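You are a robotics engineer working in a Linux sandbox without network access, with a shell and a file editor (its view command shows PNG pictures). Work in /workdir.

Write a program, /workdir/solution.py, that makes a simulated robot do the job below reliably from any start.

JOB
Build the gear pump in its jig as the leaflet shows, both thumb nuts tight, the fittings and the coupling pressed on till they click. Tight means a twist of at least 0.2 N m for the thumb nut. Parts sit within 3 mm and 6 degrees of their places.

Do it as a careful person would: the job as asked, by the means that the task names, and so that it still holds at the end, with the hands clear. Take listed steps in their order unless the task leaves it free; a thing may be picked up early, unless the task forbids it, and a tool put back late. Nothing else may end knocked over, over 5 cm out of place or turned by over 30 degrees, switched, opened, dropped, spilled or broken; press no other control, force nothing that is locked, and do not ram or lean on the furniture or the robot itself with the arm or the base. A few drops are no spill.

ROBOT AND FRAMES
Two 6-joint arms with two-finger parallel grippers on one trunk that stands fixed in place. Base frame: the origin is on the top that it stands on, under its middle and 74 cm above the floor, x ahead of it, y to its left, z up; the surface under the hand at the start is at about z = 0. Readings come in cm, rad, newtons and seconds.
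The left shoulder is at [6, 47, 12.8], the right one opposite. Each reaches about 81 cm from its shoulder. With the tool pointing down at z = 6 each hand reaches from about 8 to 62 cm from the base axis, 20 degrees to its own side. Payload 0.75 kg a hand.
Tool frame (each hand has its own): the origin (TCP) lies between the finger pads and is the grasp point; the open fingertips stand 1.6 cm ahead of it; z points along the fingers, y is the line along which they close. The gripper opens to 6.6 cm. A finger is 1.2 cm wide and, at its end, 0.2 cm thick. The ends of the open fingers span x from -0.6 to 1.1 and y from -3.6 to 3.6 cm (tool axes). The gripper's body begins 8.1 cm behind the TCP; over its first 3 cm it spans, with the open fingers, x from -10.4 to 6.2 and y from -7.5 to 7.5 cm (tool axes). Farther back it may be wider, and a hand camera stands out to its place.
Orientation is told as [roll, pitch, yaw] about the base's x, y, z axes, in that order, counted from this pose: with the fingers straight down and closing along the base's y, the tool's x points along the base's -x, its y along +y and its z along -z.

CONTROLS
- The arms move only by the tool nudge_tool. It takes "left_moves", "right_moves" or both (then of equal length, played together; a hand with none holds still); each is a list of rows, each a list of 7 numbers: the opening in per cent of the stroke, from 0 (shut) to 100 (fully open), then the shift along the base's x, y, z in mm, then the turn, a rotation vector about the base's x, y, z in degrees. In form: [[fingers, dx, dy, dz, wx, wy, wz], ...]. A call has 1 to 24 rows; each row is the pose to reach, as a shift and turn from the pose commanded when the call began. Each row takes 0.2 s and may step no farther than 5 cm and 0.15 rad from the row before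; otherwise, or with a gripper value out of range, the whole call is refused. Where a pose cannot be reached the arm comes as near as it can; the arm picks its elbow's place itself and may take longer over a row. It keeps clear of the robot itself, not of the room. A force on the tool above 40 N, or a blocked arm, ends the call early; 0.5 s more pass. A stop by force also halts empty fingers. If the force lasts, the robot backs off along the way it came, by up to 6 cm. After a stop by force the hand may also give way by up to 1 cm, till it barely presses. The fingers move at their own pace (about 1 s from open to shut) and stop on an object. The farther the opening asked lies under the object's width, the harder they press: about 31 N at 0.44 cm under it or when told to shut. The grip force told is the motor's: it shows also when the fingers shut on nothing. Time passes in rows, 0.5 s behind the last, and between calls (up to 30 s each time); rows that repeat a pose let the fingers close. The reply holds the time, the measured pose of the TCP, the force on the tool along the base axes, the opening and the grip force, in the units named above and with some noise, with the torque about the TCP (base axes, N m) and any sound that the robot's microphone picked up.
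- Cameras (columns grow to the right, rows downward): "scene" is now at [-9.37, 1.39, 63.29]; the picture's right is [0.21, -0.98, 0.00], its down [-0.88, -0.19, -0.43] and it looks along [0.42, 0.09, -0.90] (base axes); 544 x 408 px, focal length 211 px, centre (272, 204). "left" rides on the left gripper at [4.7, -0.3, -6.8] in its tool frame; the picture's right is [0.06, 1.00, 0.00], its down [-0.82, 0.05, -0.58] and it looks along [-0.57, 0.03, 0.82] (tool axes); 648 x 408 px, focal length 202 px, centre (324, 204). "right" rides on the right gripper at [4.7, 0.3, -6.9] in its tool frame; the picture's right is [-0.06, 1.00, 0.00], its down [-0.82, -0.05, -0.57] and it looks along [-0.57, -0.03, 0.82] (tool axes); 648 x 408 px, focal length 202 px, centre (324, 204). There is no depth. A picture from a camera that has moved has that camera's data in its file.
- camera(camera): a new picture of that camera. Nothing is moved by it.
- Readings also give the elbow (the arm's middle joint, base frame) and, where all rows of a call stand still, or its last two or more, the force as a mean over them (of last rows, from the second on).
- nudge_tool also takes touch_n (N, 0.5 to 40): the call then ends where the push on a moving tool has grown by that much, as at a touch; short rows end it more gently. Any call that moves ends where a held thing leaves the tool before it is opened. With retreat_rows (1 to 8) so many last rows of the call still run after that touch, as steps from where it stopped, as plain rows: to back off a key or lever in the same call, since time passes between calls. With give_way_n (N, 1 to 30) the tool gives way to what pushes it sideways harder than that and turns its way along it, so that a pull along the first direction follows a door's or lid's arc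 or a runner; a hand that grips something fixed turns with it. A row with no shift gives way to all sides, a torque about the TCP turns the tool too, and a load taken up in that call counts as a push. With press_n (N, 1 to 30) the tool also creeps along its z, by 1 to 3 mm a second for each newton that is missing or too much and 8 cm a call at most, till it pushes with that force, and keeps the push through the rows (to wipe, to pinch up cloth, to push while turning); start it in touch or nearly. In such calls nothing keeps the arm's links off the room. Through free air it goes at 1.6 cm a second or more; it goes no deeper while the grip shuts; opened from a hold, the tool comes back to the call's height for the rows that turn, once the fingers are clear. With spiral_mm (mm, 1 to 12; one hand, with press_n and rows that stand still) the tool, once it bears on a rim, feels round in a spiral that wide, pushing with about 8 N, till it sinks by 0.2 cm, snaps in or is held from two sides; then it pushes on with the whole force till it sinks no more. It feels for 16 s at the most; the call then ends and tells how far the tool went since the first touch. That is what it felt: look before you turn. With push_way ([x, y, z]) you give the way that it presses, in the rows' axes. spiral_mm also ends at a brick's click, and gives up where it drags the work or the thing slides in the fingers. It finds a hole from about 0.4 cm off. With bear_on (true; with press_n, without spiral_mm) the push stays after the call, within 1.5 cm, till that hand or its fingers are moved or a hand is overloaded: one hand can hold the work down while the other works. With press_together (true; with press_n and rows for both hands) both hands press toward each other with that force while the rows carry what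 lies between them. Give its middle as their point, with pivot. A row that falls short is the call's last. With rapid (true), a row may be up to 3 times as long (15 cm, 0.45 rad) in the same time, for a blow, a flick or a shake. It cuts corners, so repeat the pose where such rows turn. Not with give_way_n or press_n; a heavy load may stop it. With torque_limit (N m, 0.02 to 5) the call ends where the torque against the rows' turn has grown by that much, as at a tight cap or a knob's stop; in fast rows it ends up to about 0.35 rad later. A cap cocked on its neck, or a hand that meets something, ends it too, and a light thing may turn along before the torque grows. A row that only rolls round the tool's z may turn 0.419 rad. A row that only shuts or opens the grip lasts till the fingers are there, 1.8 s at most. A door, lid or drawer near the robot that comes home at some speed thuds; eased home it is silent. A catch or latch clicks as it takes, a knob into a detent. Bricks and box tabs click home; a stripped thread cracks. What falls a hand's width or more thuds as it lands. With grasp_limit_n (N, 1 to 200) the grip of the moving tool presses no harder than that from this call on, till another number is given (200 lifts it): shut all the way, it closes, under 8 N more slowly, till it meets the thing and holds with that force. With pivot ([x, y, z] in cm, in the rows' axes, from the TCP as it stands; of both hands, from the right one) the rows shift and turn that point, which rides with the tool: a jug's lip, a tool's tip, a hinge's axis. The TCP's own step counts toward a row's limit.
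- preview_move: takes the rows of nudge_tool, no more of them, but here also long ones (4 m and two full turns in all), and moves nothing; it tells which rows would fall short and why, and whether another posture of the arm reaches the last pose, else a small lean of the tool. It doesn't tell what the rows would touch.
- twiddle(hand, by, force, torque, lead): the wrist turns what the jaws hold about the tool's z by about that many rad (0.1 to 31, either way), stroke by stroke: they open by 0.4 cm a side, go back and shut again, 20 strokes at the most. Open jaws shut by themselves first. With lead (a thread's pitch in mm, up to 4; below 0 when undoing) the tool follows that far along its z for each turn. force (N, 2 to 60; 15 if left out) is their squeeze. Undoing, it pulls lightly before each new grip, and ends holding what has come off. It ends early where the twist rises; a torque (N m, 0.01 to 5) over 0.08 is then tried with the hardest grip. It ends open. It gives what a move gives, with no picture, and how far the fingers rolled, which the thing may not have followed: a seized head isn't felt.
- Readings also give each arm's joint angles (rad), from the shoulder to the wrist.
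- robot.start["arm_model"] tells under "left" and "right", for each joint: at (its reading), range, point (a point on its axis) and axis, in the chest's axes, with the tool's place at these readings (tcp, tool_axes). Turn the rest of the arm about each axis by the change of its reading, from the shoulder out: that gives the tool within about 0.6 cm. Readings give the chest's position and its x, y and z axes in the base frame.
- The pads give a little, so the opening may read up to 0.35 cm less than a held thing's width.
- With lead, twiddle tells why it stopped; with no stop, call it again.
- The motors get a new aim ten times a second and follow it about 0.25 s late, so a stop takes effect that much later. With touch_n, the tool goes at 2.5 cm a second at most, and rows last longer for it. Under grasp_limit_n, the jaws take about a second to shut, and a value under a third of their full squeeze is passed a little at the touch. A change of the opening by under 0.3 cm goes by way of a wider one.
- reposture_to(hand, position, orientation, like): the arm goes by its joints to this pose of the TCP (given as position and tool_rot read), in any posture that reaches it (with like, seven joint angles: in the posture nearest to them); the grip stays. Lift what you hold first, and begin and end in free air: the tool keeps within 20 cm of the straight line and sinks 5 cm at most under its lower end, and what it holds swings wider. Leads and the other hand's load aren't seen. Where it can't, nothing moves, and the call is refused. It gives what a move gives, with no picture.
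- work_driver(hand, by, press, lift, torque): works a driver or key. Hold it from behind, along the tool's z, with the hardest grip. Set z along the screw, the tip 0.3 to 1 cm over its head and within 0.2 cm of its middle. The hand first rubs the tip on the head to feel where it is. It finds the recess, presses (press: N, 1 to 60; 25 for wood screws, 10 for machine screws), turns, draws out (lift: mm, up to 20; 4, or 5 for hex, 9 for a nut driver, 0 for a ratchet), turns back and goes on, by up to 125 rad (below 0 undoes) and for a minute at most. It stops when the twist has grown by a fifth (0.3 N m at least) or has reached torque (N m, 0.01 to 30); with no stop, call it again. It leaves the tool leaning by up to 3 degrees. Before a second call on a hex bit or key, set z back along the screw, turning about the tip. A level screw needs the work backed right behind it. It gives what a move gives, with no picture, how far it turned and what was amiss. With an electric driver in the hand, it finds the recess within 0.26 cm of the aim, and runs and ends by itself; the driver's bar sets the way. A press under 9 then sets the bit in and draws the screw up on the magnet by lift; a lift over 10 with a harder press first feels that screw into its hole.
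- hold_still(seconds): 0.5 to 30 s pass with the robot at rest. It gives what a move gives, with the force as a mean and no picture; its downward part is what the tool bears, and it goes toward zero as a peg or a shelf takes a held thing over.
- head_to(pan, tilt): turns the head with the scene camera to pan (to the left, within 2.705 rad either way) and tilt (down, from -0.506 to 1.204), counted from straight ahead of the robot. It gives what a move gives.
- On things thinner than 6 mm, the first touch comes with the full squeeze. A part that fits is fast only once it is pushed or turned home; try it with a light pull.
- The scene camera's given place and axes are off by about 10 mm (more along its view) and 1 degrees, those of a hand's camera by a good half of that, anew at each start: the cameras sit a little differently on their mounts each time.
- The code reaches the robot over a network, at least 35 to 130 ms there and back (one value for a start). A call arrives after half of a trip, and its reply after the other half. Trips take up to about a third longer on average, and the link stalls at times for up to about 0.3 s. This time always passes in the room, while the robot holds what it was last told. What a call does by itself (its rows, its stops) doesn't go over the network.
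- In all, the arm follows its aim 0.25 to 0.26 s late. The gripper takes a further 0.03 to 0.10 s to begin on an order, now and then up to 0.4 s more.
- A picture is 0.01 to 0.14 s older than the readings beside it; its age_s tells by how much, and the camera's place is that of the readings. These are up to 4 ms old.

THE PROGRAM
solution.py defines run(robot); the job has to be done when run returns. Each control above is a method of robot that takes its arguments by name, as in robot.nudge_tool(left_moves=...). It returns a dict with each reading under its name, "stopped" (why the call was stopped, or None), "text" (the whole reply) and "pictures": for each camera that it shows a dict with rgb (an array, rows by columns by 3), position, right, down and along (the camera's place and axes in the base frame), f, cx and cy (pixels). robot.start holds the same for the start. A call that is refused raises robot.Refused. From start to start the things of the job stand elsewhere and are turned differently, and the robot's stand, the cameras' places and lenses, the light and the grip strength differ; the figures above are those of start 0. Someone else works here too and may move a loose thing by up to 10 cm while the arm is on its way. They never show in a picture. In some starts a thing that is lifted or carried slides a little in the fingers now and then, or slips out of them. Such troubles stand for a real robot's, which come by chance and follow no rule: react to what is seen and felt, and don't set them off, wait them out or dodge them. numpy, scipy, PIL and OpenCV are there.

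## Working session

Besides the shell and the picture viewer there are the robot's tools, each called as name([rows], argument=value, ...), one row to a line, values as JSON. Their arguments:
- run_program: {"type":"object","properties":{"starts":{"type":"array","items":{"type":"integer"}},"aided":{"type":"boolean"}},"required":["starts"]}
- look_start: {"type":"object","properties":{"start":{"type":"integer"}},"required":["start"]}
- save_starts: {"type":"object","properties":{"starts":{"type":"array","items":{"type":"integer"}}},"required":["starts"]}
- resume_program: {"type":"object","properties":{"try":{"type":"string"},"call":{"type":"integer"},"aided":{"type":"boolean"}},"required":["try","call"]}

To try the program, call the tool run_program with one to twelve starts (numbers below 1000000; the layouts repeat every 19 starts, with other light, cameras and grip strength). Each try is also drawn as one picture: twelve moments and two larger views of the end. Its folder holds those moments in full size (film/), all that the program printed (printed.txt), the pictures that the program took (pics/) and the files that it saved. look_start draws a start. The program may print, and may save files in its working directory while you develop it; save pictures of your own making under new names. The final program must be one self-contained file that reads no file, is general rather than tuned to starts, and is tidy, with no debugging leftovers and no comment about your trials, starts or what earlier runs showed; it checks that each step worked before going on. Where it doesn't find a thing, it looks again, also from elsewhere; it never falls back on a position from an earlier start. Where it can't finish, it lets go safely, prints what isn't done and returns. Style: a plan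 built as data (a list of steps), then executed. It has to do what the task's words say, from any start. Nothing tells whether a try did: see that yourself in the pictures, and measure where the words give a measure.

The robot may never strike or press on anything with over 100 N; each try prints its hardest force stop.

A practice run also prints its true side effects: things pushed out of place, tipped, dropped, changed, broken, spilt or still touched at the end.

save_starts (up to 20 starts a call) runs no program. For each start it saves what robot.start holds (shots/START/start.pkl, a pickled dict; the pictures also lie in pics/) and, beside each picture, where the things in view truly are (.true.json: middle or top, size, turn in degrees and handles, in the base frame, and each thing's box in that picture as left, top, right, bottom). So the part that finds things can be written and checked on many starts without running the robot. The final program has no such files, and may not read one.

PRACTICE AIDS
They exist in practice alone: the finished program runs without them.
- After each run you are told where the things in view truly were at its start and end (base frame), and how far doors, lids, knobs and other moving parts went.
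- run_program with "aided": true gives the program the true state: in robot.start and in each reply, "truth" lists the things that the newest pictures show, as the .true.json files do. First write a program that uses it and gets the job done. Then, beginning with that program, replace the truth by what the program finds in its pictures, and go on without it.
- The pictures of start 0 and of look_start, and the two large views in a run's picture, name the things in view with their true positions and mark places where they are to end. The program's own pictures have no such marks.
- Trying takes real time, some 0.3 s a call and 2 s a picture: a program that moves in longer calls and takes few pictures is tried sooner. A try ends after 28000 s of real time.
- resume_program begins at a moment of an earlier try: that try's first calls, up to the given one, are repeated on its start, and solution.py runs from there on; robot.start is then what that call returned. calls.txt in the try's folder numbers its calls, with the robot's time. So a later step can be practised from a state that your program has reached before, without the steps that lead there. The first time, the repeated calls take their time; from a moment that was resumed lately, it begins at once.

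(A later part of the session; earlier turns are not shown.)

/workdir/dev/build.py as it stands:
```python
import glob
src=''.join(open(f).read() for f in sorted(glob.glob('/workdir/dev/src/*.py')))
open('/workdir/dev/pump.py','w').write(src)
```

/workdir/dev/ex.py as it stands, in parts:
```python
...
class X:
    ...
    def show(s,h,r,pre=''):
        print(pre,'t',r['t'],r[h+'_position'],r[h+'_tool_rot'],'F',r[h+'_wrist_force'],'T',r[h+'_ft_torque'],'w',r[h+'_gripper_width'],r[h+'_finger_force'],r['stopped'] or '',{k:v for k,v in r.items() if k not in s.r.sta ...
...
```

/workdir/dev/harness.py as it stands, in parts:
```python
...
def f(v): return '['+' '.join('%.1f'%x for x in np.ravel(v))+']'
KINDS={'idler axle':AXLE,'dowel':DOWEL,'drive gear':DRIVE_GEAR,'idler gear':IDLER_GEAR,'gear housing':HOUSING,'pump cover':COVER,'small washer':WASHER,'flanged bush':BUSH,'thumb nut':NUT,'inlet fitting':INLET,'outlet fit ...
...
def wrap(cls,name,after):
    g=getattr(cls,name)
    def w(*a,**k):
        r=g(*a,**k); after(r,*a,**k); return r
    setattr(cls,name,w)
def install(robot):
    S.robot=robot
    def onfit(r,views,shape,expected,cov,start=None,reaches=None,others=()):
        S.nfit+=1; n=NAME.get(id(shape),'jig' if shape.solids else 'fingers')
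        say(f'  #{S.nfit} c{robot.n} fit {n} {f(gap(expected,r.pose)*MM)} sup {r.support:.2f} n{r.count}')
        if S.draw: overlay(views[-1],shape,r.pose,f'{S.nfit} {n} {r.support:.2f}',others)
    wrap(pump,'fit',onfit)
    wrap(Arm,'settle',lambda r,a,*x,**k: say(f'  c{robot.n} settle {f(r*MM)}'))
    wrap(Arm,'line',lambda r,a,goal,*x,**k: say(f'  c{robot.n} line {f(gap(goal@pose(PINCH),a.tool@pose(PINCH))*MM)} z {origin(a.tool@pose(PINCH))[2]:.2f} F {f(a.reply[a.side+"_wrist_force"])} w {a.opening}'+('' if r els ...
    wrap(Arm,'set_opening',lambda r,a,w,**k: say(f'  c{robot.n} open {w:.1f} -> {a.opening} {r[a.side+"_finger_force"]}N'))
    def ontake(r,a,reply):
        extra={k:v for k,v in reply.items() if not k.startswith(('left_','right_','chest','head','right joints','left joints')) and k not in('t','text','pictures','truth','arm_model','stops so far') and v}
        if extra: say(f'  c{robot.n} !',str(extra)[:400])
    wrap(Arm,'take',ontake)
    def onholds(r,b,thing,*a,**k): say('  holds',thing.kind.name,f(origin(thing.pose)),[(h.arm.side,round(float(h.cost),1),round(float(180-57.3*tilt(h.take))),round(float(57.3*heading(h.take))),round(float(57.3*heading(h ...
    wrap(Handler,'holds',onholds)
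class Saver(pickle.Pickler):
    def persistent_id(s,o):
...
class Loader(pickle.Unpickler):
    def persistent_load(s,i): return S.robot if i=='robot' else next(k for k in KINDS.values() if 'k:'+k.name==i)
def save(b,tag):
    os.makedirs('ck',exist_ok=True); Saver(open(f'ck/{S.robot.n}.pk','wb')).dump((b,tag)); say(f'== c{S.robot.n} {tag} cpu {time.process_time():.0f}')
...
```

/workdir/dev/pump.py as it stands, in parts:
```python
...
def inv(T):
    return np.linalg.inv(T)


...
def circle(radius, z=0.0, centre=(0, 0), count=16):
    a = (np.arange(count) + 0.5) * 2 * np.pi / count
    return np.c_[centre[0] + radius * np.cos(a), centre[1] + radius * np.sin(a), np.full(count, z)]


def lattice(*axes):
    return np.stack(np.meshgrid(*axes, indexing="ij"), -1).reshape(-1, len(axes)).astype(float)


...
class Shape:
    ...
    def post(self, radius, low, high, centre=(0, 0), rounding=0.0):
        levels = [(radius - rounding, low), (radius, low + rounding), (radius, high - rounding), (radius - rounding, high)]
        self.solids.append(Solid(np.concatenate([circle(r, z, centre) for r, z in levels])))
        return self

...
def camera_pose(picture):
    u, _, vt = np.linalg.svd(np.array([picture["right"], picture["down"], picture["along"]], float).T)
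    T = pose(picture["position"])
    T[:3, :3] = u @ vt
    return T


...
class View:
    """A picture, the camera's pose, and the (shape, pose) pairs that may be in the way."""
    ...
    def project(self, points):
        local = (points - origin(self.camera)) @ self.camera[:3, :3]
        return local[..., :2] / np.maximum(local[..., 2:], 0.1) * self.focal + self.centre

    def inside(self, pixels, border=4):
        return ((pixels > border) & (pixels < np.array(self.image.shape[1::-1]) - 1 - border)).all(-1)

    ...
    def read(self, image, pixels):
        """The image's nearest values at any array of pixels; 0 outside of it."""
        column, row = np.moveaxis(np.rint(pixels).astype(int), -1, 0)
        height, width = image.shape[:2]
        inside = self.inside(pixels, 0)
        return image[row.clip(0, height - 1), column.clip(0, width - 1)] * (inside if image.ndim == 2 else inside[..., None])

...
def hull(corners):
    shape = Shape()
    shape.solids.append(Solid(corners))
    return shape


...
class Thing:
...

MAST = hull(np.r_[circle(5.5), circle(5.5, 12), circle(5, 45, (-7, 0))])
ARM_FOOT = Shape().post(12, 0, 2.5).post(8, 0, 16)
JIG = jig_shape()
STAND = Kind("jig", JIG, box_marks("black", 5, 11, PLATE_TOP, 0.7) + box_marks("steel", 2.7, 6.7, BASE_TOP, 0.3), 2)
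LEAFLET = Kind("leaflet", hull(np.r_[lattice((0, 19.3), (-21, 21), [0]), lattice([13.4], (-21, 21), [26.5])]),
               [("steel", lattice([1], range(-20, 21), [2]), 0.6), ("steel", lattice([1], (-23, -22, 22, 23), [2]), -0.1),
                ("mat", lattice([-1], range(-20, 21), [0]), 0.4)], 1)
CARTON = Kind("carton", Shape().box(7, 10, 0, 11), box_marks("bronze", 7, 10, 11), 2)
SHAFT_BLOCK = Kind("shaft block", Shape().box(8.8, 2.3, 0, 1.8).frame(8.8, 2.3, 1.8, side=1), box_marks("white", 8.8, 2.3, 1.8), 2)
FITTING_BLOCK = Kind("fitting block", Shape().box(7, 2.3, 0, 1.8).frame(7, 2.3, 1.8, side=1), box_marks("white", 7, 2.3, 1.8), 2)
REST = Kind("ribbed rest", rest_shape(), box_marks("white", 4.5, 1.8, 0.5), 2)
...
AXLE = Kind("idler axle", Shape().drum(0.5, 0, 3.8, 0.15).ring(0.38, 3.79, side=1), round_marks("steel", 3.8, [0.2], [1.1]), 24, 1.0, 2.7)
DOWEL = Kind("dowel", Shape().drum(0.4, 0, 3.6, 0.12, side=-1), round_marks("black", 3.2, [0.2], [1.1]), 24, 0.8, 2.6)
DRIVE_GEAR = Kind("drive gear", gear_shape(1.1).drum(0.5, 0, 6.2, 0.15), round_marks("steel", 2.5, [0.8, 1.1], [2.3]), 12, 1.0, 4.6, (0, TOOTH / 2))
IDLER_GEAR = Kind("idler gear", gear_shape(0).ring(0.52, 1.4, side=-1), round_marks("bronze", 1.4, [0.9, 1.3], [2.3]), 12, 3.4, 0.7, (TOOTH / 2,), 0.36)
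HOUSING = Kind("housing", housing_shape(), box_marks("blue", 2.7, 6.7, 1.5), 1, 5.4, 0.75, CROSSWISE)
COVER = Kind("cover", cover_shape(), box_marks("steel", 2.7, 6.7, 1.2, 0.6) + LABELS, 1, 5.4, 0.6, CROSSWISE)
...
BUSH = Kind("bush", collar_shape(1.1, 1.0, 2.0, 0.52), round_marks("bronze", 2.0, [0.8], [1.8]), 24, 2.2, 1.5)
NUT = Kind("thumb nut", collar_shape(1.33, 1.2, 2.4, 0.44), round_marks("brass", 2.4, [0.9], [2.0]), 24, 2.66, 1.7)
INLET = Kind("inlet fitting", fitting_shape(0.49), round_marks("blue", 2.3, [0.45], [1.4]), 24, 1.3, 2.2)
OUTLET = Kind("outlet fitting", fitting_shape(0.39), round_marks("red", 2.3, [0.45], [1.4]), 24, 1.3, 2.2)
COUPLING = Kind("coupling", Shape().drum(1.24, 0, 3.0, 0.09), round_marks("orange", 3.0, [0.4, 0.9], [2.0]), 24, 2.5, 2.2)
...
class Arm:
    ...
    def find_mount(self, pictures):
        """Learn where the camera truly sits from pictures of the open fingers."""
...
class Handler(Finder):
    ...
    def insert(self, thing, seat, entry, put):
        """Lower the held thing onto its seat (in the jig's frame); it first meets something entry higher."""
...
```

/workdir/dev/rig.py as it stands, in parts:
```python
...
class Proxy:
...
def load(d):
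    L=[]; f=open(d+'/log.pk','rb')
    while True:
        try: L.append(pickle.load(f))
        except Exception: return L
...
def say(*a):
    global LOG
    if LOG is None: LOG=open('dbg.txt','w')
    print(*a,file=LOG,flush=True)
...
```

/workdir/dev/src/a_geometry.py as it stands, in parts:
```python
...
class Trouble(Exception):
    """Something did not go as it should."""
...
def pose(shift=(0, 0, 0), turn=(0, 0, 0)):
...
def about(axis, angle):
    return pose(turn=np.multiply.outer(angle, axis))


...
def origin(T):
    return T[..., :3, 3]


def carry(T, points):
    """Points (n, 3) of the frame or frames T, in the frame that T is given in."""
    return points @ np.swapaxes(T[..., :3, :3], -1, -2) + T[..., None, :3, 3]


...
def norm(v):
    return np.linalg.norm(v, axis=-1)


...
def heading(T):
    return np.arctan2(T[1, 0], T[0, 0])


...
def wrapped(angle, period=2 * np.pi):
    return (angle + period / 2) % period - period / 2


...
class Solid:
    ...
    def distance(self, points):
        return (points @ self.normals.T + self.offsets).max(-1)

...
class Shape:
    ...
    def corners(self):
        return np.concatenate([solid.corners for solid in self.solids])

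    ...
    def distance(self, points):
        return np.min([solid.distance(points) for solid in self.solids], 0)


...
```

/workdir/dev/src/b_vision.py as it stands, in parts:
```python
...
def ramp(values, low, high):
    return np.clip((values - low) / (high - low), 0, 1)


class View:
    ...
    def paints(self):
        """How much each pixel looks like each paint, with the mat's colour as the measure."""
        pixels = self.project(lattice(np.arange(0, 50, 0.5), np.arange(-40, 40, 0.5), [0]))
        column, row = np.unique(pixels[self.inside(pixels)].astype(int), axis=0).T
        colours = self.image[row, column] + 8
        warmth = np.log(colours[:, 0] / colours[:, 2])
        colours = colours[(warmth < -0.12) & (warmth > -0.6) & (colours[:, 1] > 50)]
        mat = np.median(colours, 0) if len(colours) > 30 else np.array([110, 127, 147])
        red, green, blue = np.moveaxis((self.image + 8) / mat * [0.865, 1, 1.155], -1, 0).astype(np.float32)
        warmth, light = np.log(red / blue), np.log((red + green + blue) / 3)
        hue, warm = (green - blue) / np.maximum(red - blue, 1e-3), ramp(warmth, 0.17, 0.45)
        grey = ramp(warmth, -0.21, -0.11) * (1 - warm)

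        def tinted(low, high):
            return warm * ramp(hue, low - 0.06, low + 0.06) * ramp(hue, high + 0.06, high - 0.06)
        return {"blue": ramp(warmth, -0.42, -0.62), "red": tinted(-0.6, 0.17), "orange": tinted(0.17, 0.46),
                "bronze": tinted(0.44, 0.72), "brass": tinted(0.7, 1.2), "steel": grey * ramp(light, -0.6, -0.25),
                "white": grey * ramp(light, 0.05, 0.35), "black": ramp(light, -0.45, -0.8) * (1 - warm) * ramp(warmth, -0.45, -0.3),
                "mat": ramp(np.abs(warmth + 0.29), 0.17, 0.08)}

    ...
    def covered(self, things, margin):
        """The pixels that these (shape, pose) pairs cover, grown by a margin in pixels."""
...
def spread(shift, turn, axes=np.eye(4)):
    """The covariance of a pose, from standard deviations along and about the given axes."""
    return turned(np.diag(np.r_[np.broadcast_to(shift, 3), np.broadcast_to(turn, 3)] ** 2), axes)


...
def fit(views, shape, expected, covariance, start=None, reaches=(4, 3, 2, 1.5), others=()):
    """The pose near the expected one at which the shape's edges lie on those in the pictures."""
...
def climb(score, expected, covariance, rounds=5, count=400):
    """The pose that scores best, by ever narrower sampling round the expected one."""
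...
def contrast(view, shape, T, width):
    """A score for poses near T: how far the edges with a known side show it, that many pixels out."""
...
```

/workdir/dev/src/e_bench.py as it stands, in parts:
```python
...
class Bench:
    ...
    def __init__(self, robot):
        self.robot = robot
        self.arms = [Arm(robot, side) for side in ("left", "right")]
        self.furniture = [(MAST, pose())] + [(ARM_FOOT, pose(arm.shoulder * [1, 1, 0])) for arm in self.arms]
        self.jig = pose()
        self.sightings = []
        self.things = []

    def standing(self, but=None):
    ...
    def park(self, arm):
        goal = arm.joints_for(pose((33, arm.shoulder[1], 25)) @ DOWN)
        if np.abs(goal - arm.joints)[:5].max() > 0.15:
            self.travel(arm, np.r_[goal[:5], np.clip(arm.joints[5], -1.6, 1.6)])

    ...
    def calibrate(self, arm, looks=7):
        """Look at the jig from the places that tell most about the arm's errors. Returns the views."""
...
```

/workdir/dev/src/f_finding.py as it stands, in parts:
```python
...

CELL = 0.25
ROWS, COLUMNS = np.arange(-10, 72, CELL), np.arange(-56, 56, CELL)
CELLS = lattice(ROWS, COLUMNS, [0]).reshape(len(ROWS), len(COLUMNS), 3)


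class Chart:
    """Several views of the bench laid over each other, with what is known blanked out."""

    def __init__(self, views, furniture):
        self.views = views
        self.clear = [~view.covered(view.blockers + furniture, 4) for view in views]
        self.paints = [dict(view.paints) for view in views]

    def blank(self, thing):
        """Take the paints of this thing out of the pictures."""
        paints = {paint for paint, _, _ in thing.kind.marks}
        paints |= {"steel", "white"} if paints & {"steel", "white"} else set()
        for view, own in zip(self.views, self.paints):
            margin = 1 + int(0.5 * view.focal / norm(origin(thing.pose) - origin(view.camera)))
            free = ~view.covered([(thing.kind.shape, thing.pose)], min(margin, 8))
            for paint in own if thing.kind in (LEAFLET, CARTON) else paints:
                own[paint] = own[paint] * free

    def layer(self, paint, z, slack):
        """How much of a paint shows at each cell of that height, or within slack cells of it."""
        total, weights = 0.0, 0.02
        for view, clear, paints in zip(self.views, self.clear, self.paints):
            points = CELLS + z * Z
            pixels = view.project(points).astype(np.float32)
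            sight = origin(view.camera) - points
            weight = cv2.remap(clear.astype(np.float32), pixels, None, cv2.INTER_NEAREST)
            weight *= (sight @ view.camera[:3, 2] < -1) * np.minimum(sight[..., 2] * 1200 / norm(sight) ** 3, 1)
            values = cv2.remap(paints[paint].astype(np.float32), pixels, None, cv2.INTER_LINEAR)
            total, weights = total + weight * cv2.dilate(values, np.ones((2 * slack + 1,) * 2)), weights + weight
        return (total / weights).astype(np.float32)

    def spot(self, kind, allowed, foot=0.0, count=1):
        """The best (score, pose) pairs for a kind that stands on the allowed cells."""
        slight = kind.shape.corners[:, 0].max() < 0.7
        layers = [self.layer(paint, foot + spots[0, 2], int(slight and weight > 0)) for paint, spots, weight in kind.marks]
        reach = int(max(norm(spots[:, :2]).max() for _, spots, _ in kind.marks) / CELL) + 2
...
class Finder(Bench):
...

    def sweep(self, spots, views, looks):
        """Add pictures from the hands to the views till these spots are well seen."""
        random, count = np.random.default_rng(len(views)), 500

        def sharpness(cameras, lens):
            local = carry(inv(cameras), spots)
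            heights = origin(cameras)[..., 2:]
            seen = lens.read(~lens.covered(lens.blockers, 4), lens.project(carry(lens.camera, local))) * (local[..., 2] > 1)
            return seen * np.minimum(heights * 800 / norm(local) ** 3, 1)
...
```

View /workdir/tmp/a.png

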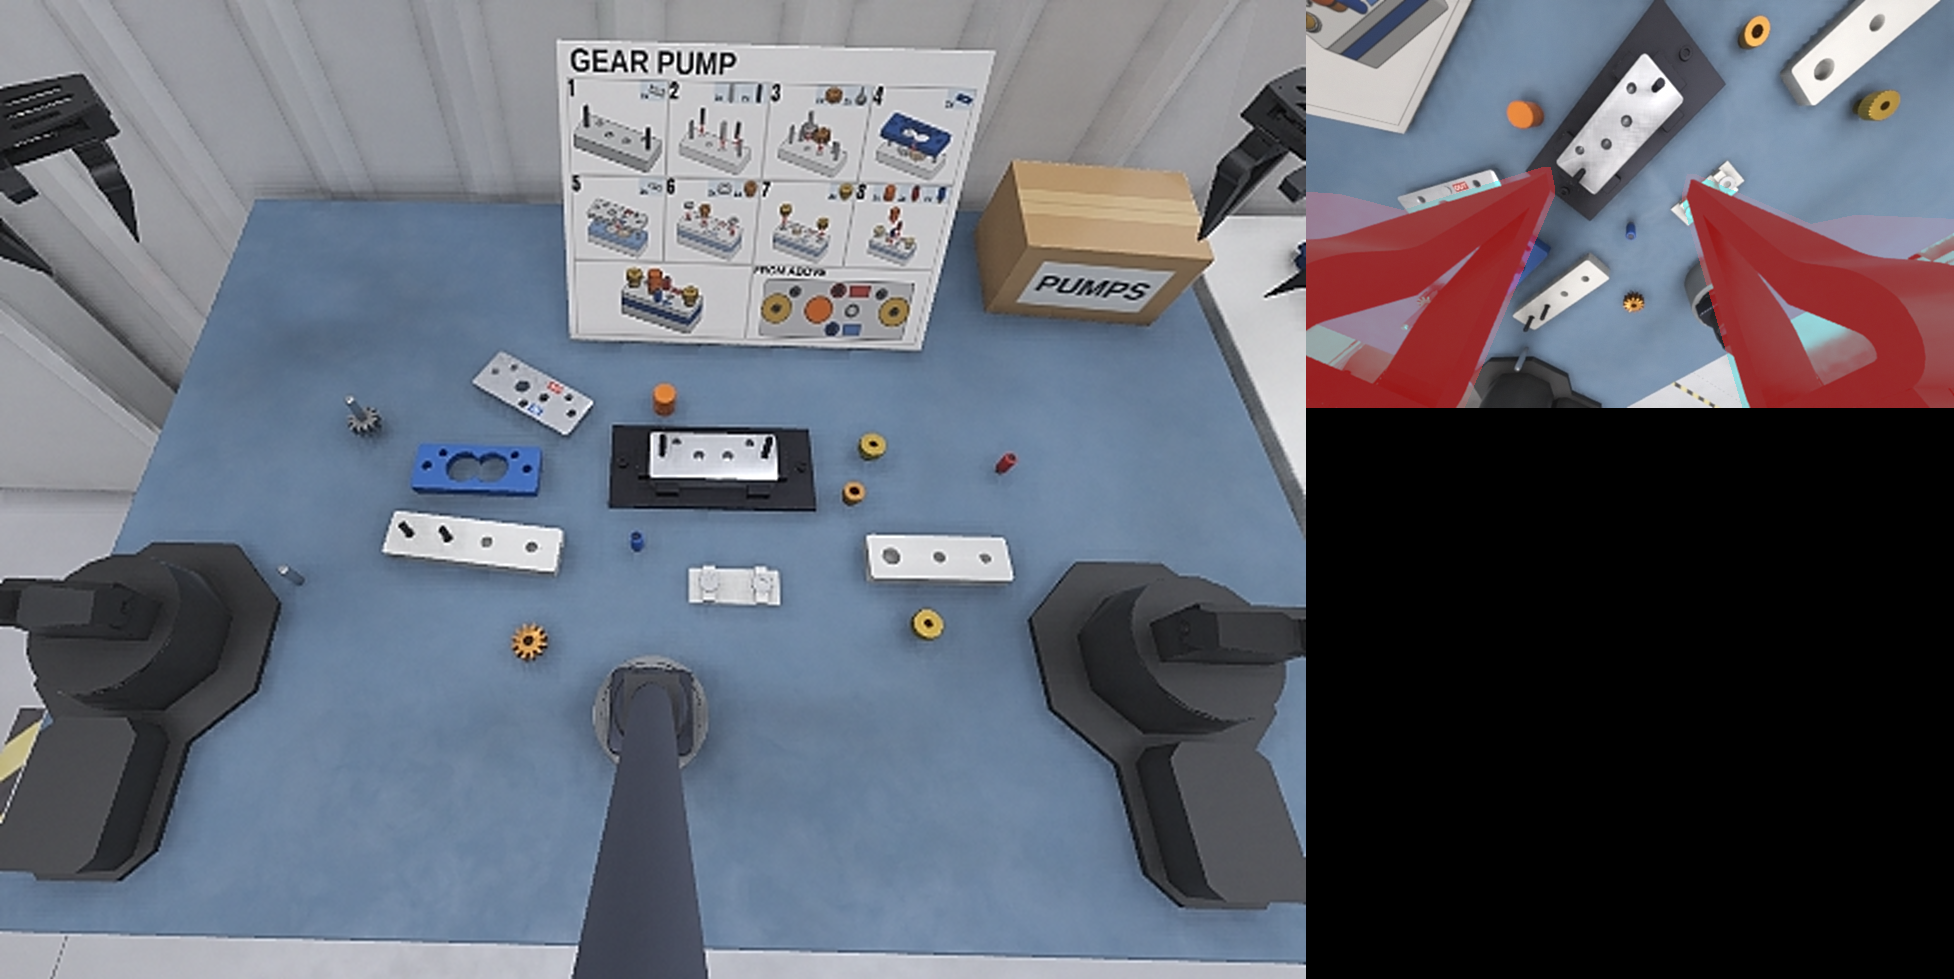

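```bash
cd /workdir && python - <<'E'
s=open('dev/src/c_parts.py').read()
s=s.replace("MAST = hull(np.r_[circle(5.5), circle(5.5, 12), circle(5, 45, (-7, 0))])","MAST = hull(np.r_[circle(2.8, 12), circle(2.8, 50, (-10, 0))]).post(5.5, 0, 3).post(4.3, 0, 14)")
open('dev/src/c_parts.py','w').write(s)
E
python dev/build.py; cat > tmp/hue.py <<'E'
import sys,json; sys.path.insert(0,'/workdir/dev')
from pump import *
D={}
for s in range(19):
    st=__import__('pickle').load(open(f'shots/{s}/start.pkl','rb'))
    for c in ('scene','left','right'):
        p=st['pictures'][c]; v=View(p,camera_pose(p)); g=lattice(np.arange(5,45,.7),np.arange(-35,35,.7),[0]); u=v.project(g); u=u[v.inside(u)].astype(int)
        col=v.image[u[:,1],u[:,0]]+8; w=np.log(col[:,0]/col[:,2]); m=np.median(col[(w<-.12)&(w>-.6)&(col[:,1]>50)],0); I=(v.image+8)/m*[.865,1,1.155]
        for t in json.load(open(f'shots/{s}/pics/000_{c}.true.json'))['things']:
            if 'box' not in t or t['name'] not in('idler gear','flanged bush','thumb nut','drive coupling','outlet fitting','pump carton'): continue
            l,tp,r,b=t['box']; x=I[max(tp,0):b+1,max(l,0):r+1].reshape(-1,3); x=x[np.log(x[:,0]/x[:,2])>.35]
            if len(x)<8: continue
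            x=x[x[:,0]>=np.median(x[:,0])]
            D.setdefault((t['name'],c=='scene'),[]).append([np.median((x[:,1]-x[:,2])/(x[:,0]-x[:,2])),np.median(x[:,1]/x[:,0]),np.median(np.log(x[:,0]/x[:,2]))])
for k in sorted(D): print(k,len(D[k]),*[np.percentile(np.array(D[k])[:,i],[0,10,50,90,100]).round(2) for i in range(3)])
E
python tmp/hue.py
```

```text
('drive coupling', False) 22 [0.3  0.36 0.42 0.47 0.47] [0.6  0.6  0.63 0.64 0.68] [0.75 0.87 1.08 1.21 1.22]
('drive coupling', True) 19 [0.39 0.39 0.41 0.44 0.45] [0.59 0.61 0.64 0.66 0.68] [0.85 0.87 0.95 1.05 1.14]
('flanged bush', False) 27 [0.49 0.5  0.55 0.6  0.64] [0.7  0.71 0.75 0.8  0.84] [0.5  0.68 0.87 0.91 0.93]
('flanged bush', True) 19 [0.44 0.46 0.48 0.51 0.53] [0.73 0.74 0.77 0.78 0.79] [0.56 0.58 0.61 0.67 0.68]
('idler gear', False) 17 [0.49 0.49 0.51 0.57 0.6 ] [0.69 0.7  0.72 0.76 0.79] [0.76 0.82 0.87 0.93 0.95]
('idler gear', True) 19 [0.44 0.46 0.5  0.53 0.54] [0.69 0.72 0.74 0.76 0.77] [0.68 0.71 0.75 0.8  0.84]
('outlet fitting', False) 22 [-0.05 -0.02 -0.01 -0.    0.63] [0.42 0.44 0.5  0.57 0.84] [0.51 0.55 0.68 0.82 0.85]
('outlet fitting', True) 11 [-0.12 -0.12 -0.07 -0.06 -0.03] [0.51 0.52 0.54 0.55 0.6 ] [0.47 0.51 0.56 0.61 0.63]
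('pump carton', False) 1 [0.6 0.6 0.6 0.6 0.6] [0.86 0.86 0.86 0.86 0.86] [0.44 0.44 0.44 0.44 0.44]
('pump carton', True) 1 [0.56 0.56 0.56 0.56 0.56] [0.82 0.82 0.82 0.82 0.82] [0.54 0.54 0.54 0.54 0.54]
('thumb nut', False) 37 [0.66 0.67 0.7  0.75 0.93] [0.8  0.81 0.83 0.87 0.98] [0.37 0.68 0.84 0.93 0.96]
('thumb nut', True) 37 [0.64 0.65 0.68 0.72 0.76] [0.81 0.82 0.84 0.87 0.88] [0.61 0.66 0.7  0.77 0.81]
```

```bash
cd /workdir && python - <<'E'
s=open('dev/src/b_vision.py').read()
s=s.replace("hue, warm = (green - blue) / np.maximum(red - blue, 1e-3), ramp(warmth, 0.17, 0.45)","hue, warm = (green - blue) / np.maximum(red - blue, 1e-3) + green / red, ramp(warmth, 0.17, 0.45)")
s=s.replace("ramp(hue, low - 0.06, low + 0.06) * ramp(hue, high + 0.06, high - 0.06)","ramp(hue, low - 0.09, low + 0.09) * ramp(hue, high + 0.09, high - 0.09)")
s=s.replace('''tinted(-0.6, 0.17), "orange": tinted(0.17, 0.46),
                "bronze": tinted(0.44, 0.72), "brass": tinted(0.7, 1.2)''','''tinted(0, 0.78), "orange": tinted(0.78, 1.16),
                "bronze": tinted(1.13, 1.43), "brass": tinted(1.4, 2.1)''')
open('dev/src/b_vision.py','w').write(s)

s=open('dev/src/f_finding.py').read()
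a=s.index('CELL = 0.25'); b=s.index('    def sweep(')
s=s[:a]+'''CELL = 0.25
CELLS = lattice(np.arange(-8, 72, CELL), np.arange(-56, 56, CELL), [0]).reshape(320, 448, 3)
WARM, GREY = {"red", "orange", "bronze", "brass"}, {"steel", "white"}


class Chart:
    """Several views of the bench laid over each other, with what is known blanked out."""

    def __init__(self, views, furniture):
        self.views = views
        self.clear = [(~view.covered(view.blockers + furniture, 4)).astype(np.float32) for view in views]
        self.paints = [dict(view.paints) for view in views]

    def blank(self, kind, T):
        """Take the paints of this thing out of the pictures."""
        paints = {paint for paint, _, _ in kind.marks} | GREY
        paints |= WARM if paints & WARM else set()
        for view, own in zip(self.views, self.paints):
            margin = 1 + int(0.5 * view.focal / norm(origin(T) - origin(view.camera)))
            free = ~view.covered([(kind.shape, T)], min(margin, 8))
            for paint in own if kind is LEAFLET else paints:
                own[paint] = own[paint] * free

    def layer(self, paint, z, slack):
        """How much of a paint shows at each cell of that height, or within slack cells of it."""
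        total, weights = 0.0, 0.02
        for view, clear, paints in zip(self.views, self.clear, self.paints):
            back = inv(view.camera)
            plane = np.c_[back[:3, 1] * CELL, back[:3, 0] * CELL, carry(back, CELLS[0, :1] + z * Z)[0]]
            warp = np.array([[view.focal, 0, view.centre[0]], [0, view.focal, view.centre[1]], [0, 0, 1]]) @ plane
            weight, values = (cv2.warpPerspective(image, warp, CELLS.shape[1::-1], flags=cv2.INTER_LINEAR | cv2.WARP_INVERSE_MAP)
                              for image in (clear, paints[paint].astype(np.float32)))
            sight = origin(view.camera) - z * Z - CELLS[::4, ::4]
            sharpness = (sight @ view.camera[:3, 2] < -1) * np.clip(sight[..., 2] * 600 / norm(sight) ** 3, 0, 1)
            weight *= cv2.resize(sharpness, CELLS.shape[1::-1])
            total, weights = total + weight * cv2.dilate(values, np.ones((2 * slack + 1,) * 2)), weights + weight
        return total / weights

    def spot(self, kind, allowed, foot=0.0):
        """The best score and pose for a kind that stands on the allowed cells."""
        slight, stride, edge = kind.shape.corners[:, 0].max() < 0.7, 1 if kind.turns > 2 else 2, 100
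        layers = [np.pad(self.layer(paint, foot + spots[0, 2], int(slight and weight > 0)), edge) for paint, spots, weight in kind.marks]
        cells, allowed, best = CELLS[::stride, ::stride], allowed[::stride, ::stride], (-9.0, pose())
        for angle in [0.0] if kind.turns > 2 else np.radians(np.arange(0, 360 / kind.turns, 4)):
            scores = np.where(allowed, 0, -9).astype(np.float32)
            for layer, (_, spots, weight) in zip(layers, kind.marks):
                for row, column in np.rint(carry(about(Z, angle), spots)[:, :2] / CELL).astype(int) + edge:
                    scores += weight / len(spots) * layer[row:row + CELLS.shape[0]:stride, column:column + CELLS.shape[1]:stride]
            scores = cv2.blur(scores, (3, 3)) if slight else scores
            cell = np.unravel_index(np.argmax(scores), scores.shape)
            if scores[cell] > best[0]:
                best = (scores[cell], pose(cells[cell] + foot * Z, angle * Z))
        return best


def cells_of(shape, T, margin=0.0, z=0.3):
    return shape.distance(carry(inv(T), CELLS + z * Z)) < margin


class Finder(Bench):

    def overview(self):
        """A picture from the head, with both arms out of the way."""
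        for arm in self.arms:
            self.park(arm)
        self.robot.head_to(pan=0.0, tilt=1.1)
        picture = self.robot.camera(camera="scene")["pictures"]["scene"]
        return View(picture, camera_pose(picture))

    def floor(self):
        """The cells on which a loose thing may stand."""
        free = (CELLS[..., 0] > -6) & (CELLS[..., 0] < 62) & (np.abs(CELLS[..., 1]) < 50)
        for shape, T in self.furniture:
            free &= ~cells_of(shape, T, -0.3, 1.0)
        return free & ~cells_of(JIG, self.jig, 0, 2.0)

    def rough_out(self, scene):
        """Find the jig and what stands tall from the head's picture."""
        chart = Chart([scene], self.furniture)
        score, self.jig = chart.spot(STAND, self.floor() & (np.abs(CELLS[..., 1]) < 30))
        if score < 0.4:
            raise Trouble("the jig is not to be seen")
        self.jig = self.jig @ about(Z, wrapped(heading(self.jig), np.pi) - heading(self.jig))
        chart.blank(STAND, self.jig)
        for kind in (LEAFLET, CARTON):
            score, T = chart.spot(kind, CELLS[..., 0] > self.jig[0, 3] + 6)
            if score > 0.3:
                self.furniture.append((kind.shape, T))
                self.scenery.append((kind, T))
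                chart.blank(kind, T)

    def true_up(self, scene):
        """Correct the head camera's pose by the jig, whose place the hands have measured."""
        covariance = spread(1.0, 0.015)
        start = climb(contrast(scene, JIG, self.jig, 2), self.jig, covariance, count=1000)
        found = fit([scene], JIG, self.jig, covariance, start, (3, 2, 1.5))
        if found.support > 0.5:
            scene.camera = self.jig @ inv(found.pose) @ scene.camera
        return scene

    def take_stock(self, views, kinds):
        """Find one thing for each of these kinds in the views. Returns the kinds that did not show."""
        chart, free, missing = Chart(views, self.furniture[:3]), self.floor(), []
        for kind, T in [(STAND, self.jig), *self.scenery] + [(thing.kind, thing.pose) for thing in self.things if not thing.holder]:
            chart.blank(kind, T)
        for kind in kinds:
            score, T = chart.spot(kind, free)
            if score > 0.3:
                self.things.append(Thing(kind, T, ROUGH))
                chart.blank(kind, T)
            else:
                missing.append(kind)
        return missing

'''+s[b:]
s=s.replace("WARM, GREY =","ROUGH = spread((0.6, 0.6, 0.15), (0.004, 0.004, 0.07))     # how well a chart tells a pose\nWARM, GREY =")
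open('dev/src/f_finding.py','w').write(s)
s=open('dev/src/e_bench.py').read()
s=s.replace("        self.things = []\n","        self.scenery = []\n        self.things = []\n")
open('dev/src/e_bench.py','w').write(s)
s=open('dev/harness.py').read()
s=s.replace("    wrap(Handler,'holds',onholds)","    wrap(Handler,'holds',onholds)\n    wrap(Chart,'spot',lambda r,c,k,*a,**kw: say(f'  spot {k.name} {r[0]:.2f} {f(origin(r[1]))} {57.3*heading(r[1]):.0f}'))")
s=s.replace("next(k for k in KINDS.values() if","next(k for k in [*KINDS.values(),LEAFLET,CARTON,STAND] if")
open('dev/harness.py','w').write(s)
E
python dev/build.py
cat > solution.py <<'E'
import sys; sys.path.insert(0,'/workdir/dev')
from harness import *
def run(robot):
    robot=rig.Proxy(robot); install(robot); b=Handler(robot)
    scene=b.overview(); b.rough_out(scene); views=[]
    for a in b.arms:
        a.find_mount([a.lens]); views+=b.calibrate(a)
    spots=CELLS[::12,::12][b.floor()[::12,::12]]
    views=b.sweep(spots,views,6); views.append(b.true_up(scene))
    Saver(open('views.pk','wb')).dump(views); save(b,'surveyed')
    b.take_stock(views,[HOUSING,COVER,SHAFT_BLOCK,FITTING_BLOCK,REST,NUT,NUT,COUPLING,IDLER_GEAR,BUSH,INLET,OUTLET,DRIVE_GEAR,AXLE,DOWEL,DOWEL])
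    save(b,'end')
E
```

```text
(no output)
```

run_program(starts=[16,0,2], aided=true)

```text
start 16: the program ran to its end; ended at 130 s after 54 calls; force stops 0; side effects: none; picture: runs/014_start16/film.png
truly, at the start (base frame, cm): idler axle middle [12.6, 35.6, 1.9], turned 56.0 degrees; drive gear middle [30.6, 32.3, 3.1], turned -155.0 degrees; idler gear middle [6.8, 11.8, 0.7], turned -101.0 degrees; gear housing middle [25.4, 19.3, 0.8], turned -91.0 degrees; pump cover middle [35.4, 14.3, 0.6], turned -121.0 degrees; flanged bush middle [23.1, -20.8, 1.0], turned -24.0 degrees; small washer middle [13.0, -5.5, 1.4], turned -91.0 degrees; small washer middle [13.0, -10.7, 1.4], turned -91.0 degrees; inlet fitting middle [17.0, 1.8, 1.6], turned 84.0 degrees; outlet fitting middle [26.9, -37.4, 1.6], turned 104.0 degrees; thumb nut middle [28.7, -23.3, 1.2], turned -146.0 degrees; thumb nut middle [9.0, -26.1, 1.2], turned 140.0 degrees; drive coupling middle [34.4, -0.7, 1.5], turned 37.0 degrees; pump base middle [26.5, -6.0, 3.8], turned -90.0 degrees; pump leaflet middle [52.9, -10.4, 13.3], turned -91.0 degrees; shaft block middle [16.7, 18.4, 0.9], turned -96.0 degrees
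truly, at the end (base frame, cm): dowel middle [17.4, 24.9, 2.3], turned -96.0 degrees; dowel middle [17.0, 21.0, 2.3], turned -96.0 degrees; idler axle middle [12.6, 35.6, 1.9], turned 56.0 degrees; drive gear middle [30.6, 32.3, 3.1], turned -155.0 degrees; idler gear middle [6.8, 11.8, 0.7], turned -101.0 degrees; gear housing middle [25.4, 19.3, 0.8], turned -91.0 degrees; pump cover middle [35.4, 14.3, 0.6], turned -121.0 degrees; flanged bush middle [23.1, -20.8, 1.0], turned -24.0 degrees; small washer middle [13.0, -5.5, 1.4], turned -91.0 degrees; small washer middle [13.0, -10.7, 1.4], turned -91.0 degrees; inlet fitting middle [17.0, 1.8, 1.6], turned 84.0 degrees; outlet fitting middle [26.9, -37.4, 1.6], turned 104.0 degrees; thumb nut middle [28.7, -23.3, 1.2], turned -146.0 degrees; thumb nut middle [9.0, -26.1, 1.2], turned 140.0 degrees; drive coupling middle [34.4, -0.7, 1.5], turned 37.0 degrees; fitting block middle [16.0, -28.5, 0.9], turned -90.0 degrees

start 0: the program ran to its end; ended at 123 s after 51 calls; force stops 0; side effects: none; picture: runs/014_start0/film.png
truly, at the start (base frame, cm): idler axle middle [21.0, 7.7, 1.4], turned -87.0 degrees; drive gear middle [36.7, 4.3, 3.1], turned -93.0 degrees; idler gear middle [2.2, -13.2, 0.7], turned -126.0 degrees; gear housing middle [23.9, 28.2, 0.8], turned -60.0 degrees; pump cover middle [39.7, 25.8, 0.6], turned 114.0 degrees; flanged bush middle [35.5, -23.6, 1.0], turned 72.0 degrees; inlet fitting middle [31.4, -1.4, 2.4], turned 0.0 degrees; thumb nut middle [11.1, -29.9, 1.2], turned -27.0 degrees; thumb nut middle [35.5, -8.7, 1.2], turned -40.0 degrees; drive coupling middle [36.1, -1.5, 1.5], turned 149.0 degrees; pump leaflet middle [51.9, -5.9, 13.3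], turned -88.0 degrees; pump base middle [26.5, 4.0, 3.8], turned -90.0 degrees; fitting block middle [16.0, -18.5, 0.9], turned -90.0 degrees; ribbed rest middle [12.2, -4.9, 0.6], turned -115.0 degrees; shaft block middle [8.4, 22.1, 0.9], turned -120.0 degrees; pump carton middle [55.5, -41.0, 5.5], turned -95.0 degrees
truly, at the end (base frame, cm): dowel middle [11.7, 27.8, 2.3], turned -120.0 degrees; dowel middle [9.7, 24.3, 2.3], turned -120.0 degrees; idler axle middle [21.0, 7.7, 1.4], turned -87.0 degrees; drive gear middle [36.7, 4.3, 3.1], turned -93.0 degrees; idler gear middle [2.2, -13.2, 0.7], turned -126.0 degrees; gear housing middle [23.9, 28.2, 0.8], turned -60.0 degrees; pump cover middle [39.7, 25.8, 0.6], turned 114.0 degrees; flanged bush middle [35.5, -23.6, 1.0], turned 72.0 degrees; small washer middle [13.2, -2.6, 1.4], turned -115.0 degrees; small washer middle [11.1, -7.3, 1.4], turned -115.0 degrees; inlet fitting middle [31.4, -1.4, 2.4], turned 0.0 degrees; outlet fitting middle [13.7, 6.9, 1.6], turned -160.0 degrees; thumb nut middle [11.1, -29.9, 1.2], turned -27.0 degrees; thumb nut middle [35.5, -8.7, 1.2], turned -40.0 degrees; drive coupling middle [36.1, -1.5, 1.5], turned 149.0 degrees; fitting block middle [16.0, -18.5, 0.9], turned -90.0 degrees

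start 2: the program ran to its end; ended at 116 s after 52 calls; force stops 0; side effects: none; picture: runs/014_start2/film.png
truly, at the start (base frame, cm): dowel middle [23.5, 20.5, 2.3], turned -76.0 degrees; dowel middle [24.4, 16.6, 2.3], turned -76.0 degrees; idler axle middle [27.3, 30.3, 1.9], turned -8.0 degrees; drive gear middle [47.5, -16.6, 3.1], turned 14.0 degrees; idler gear middle [24.9, 0.9, 0.7], turned -126.0 degrees; gear housing middle [35.3, 19.4, 0.8], turned -97.0 degrees; pump cover middle [45.0, 16.8, 0.6], turned -101.0 degrees; flanged bush middle [29.8, -12.6, 1.0], turned -150.0 degrees; small washer middle [25.0, -7.4, 1.4], turned -90.0 degrees; small washer middle [25.0, -12.6, 1.4], turned -90.0 degrees; outlet fitting middle [31.9, -40.0, 1.6], turned 93.0 degrees; thumb nut middle [49.5, -5.3, 1.2], turned -146.0 degrees; thumb nut middle [12.9, -34.7, 1.2], turned -157.0 degrees; drive coupling middle [34.4, -44.7, 1.5], turned 168.0 degrees; pump base middle [36.5, -6.0, 3.8], turned -90.0 degrees; fitting block middle [26.0, -28.5, 0.9], turned -90.0 degrees
truly, at the end (base frame, cm): dowel middle [23.5, 20.5, 2.3], turned -76.0 degrees; dowel middle [24.4, 16.6, 2.3], turned -76.0 degrees; idler axle middle [27.3, 30.3, 1.9], turned -8.0 degrees; drive gear middle [47.5, -16.6, 3.1], turned 14.0 degrees; idler gear middle [24.9, 0.9, 0.7], turned -126.0 degrees; gear housing middle [35.3, 19.4, 0.8], turned -97.0 degrees; pump cover middle [45.0, 16.8, 0.6], turned -101.0 degrees; flanged bush middle [29.8, -12.6, 1.0], turned -150.0 degrees; small washer middle [25.0, -7.4, 1.4], turned -90.0 degrees; small washer middle [25.0, -12.6, 1.4], turned -90.0 degrees; inlet fitting middle [19.3, -2.6, 1.6], turned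 159.0 degrees; thumb nut middle [49.5, -5.3, 1.2], turned -146.0 degrees; thumb nut middle [12.9, -34.7, 1.2], turned -157.0 degrees; drive coupling middle [34.4, -44.7, 1.5], turned 168.0 degrees; fitting block middle [26.0, -28.5, 0.9], turned -90.0 degrees; ribbed rest middle [25.0, -10.0, 0.6], turned -90.0 degrees
```

```bash
cd /workdir && for s in 16 0 2; do echo "-- $s"; grep -E "spot|==|!" runs/014_start$s/dbg.txt; grep "fit jig" runs/014_start$s/dbg.txt | tail -1; done
```

```text
-- 16
  spot jig 0.70 [25.5 -6.0 0.0] 0
  spot leaflet 0.78 [41.0 -11.0 0.0] 0
  spot carton 0.40 [44.0 -45.0 0.0] 172
== c54 surveyed cpu 17
  spot housing 0.75 [25.5 20.0 0.0] 4
  spot cover 0.62 [36.0 15.0 0.0] -32
  spot shaft block 0.77 [17.0 19.0 0.0] 88
  spot fitting block 0.95 [16.5 -28.5 0.0] 92
  spot ribbed rest 0.75 [13.5 -8.0 0.0] 92
  spot thumb nut 0.88 [29.2 -23.0 0.0] 0
  spot thumb nut 0.85 [9.5 -25.8 0.0] 0
  spot coupling 0.56 [34.5 -0.8 0.0] 0
  spot idler gear 0.66 [7.0 12.2 0.0] 0
  spot bush 0.71 [23.8 -20.5 0.0] 0
  spot inlet fitting 0.61 [17.5 2.2 0.0] 0
  spot outlet fitting 0.91 [27.5 -37.2 0.0] 0
  spot drive gear 0.83 [30.5 32.8 0.0] 0
  spot idler axle 0.72 [13.0 35.8 0.0] 0
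  spot dowel 0.60 [17.2 25.5 0.0] 0
  spot dowel 0.59 [50.8 -48.8 0.0] 0
== c54 end cpu 32
  #17 c54 fit jig [-2.6 -6.4 -13.3 0.5 -0.1 -1.4] sup 0.98 n376
-- 0
  spot jig 0.67 [28.0 4.5 0.0] 0
  spot leaflet 0.76 [43.5 -6.0 0.0] 0
  spot carton 0.31 [55.0 -40.5 0.0] 168
== c51 surveyed cpu 17
  spot housing 0.66 [23.5 28.0 0.0] -152
  spot cover 0.60 [39.0 25.5 0.0] -156
  spot shaft block 0.73 [8.0 22.0 0.0] 60
  spot fitting block 0.90 [16.0 -18.5 0.0] 92
  spot ribbed rest 0.81 [12.0 -5.0 0.0] 68
  spot thumb nut 0.75 [35.0 -8.5 0.0] 0
  spot thumb nut 0.74 [11.5 -30.0 0.0] 0
  spot coupling 0.66 [35.5 -1.5 0.0] 0
  spot idler gear 0.73 [2.5 -13.2 0.0] 0
  spot bush 0.72 [35.8 -23.2 0.0] 0
  spot inlet fitting 0.58 [31.0 -1.5 0.0] 0
  spot outlet fitting 0.71 [13.2 6.5 0.0] 0
  spot drive gear 0.73 [36.5 4.2 0.0] 0
  spot idler axle 0.41 [-5.5 -1.2 0.0] 0
  spot dowel 0.74 [9.0 24.0 0.0] 0
  spot dowel 0.67 [11.0 27.5 0.0] 0
== c51 end cpu 32
  #17 c51 fit jig [14.9 3.0 4.9 0.2 -1.0 -0.9] sup 0.97 n374
-- 2
  spot jig 0.61 [38.0 -5.5 0.0] 0
  spot leaflet 0.69 [55.0 -9.0 0.0] -4
  spot carton 0.33 [56.5 -45.5 0.0] 176
== c52 surveyed cpu 17
  spot housing 0.68 [35.5 19.5 0.0] -8
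  spot cover 0.60 [45.0 16.0 0.0] -12
  spot shaft block 0.79 [25.0 14.0 0.0] 104
  spot fitting block 0.85 [26.0 -29.0 0.0] 92
  spot ribbed rest 0.63 [25.0 -10.0 0.0] 88
  spot thumb nut 0.83 [13.5 -34.8 0.0] 0
  spot thumb nut 0.63 [49.5 -6.0 0.0] 0
  spot coupling 0.40 [34.5 -44.5 0.0] 0
  spot idler gear 0.54 [24.8 0.5 0.0] 0
  spot bush 0.49 [30.0 -12.5 0.0] 0
  spot inlet fitting 0.73 [19.0 -3.0 0.0] 0
  spot outlet fitting 0.81 [32.0 -40.2 0.0] 0
  spot drive gear 0.53 [47.5 -17.0 0.0] 0
  spot idler axle 0.57 [27.8 30.2 0.0] 0
  spot dowel 0.63 [24.8 16.2 0.0] 0
  spot dowel 0.62 [16.8 -37.2 0.0] 0
== c52 end cpu 31
  #17 c52 fit jig [0.8 4.5 14.4 -0.3 -1.4 0.3] sup 0.99 n370
```

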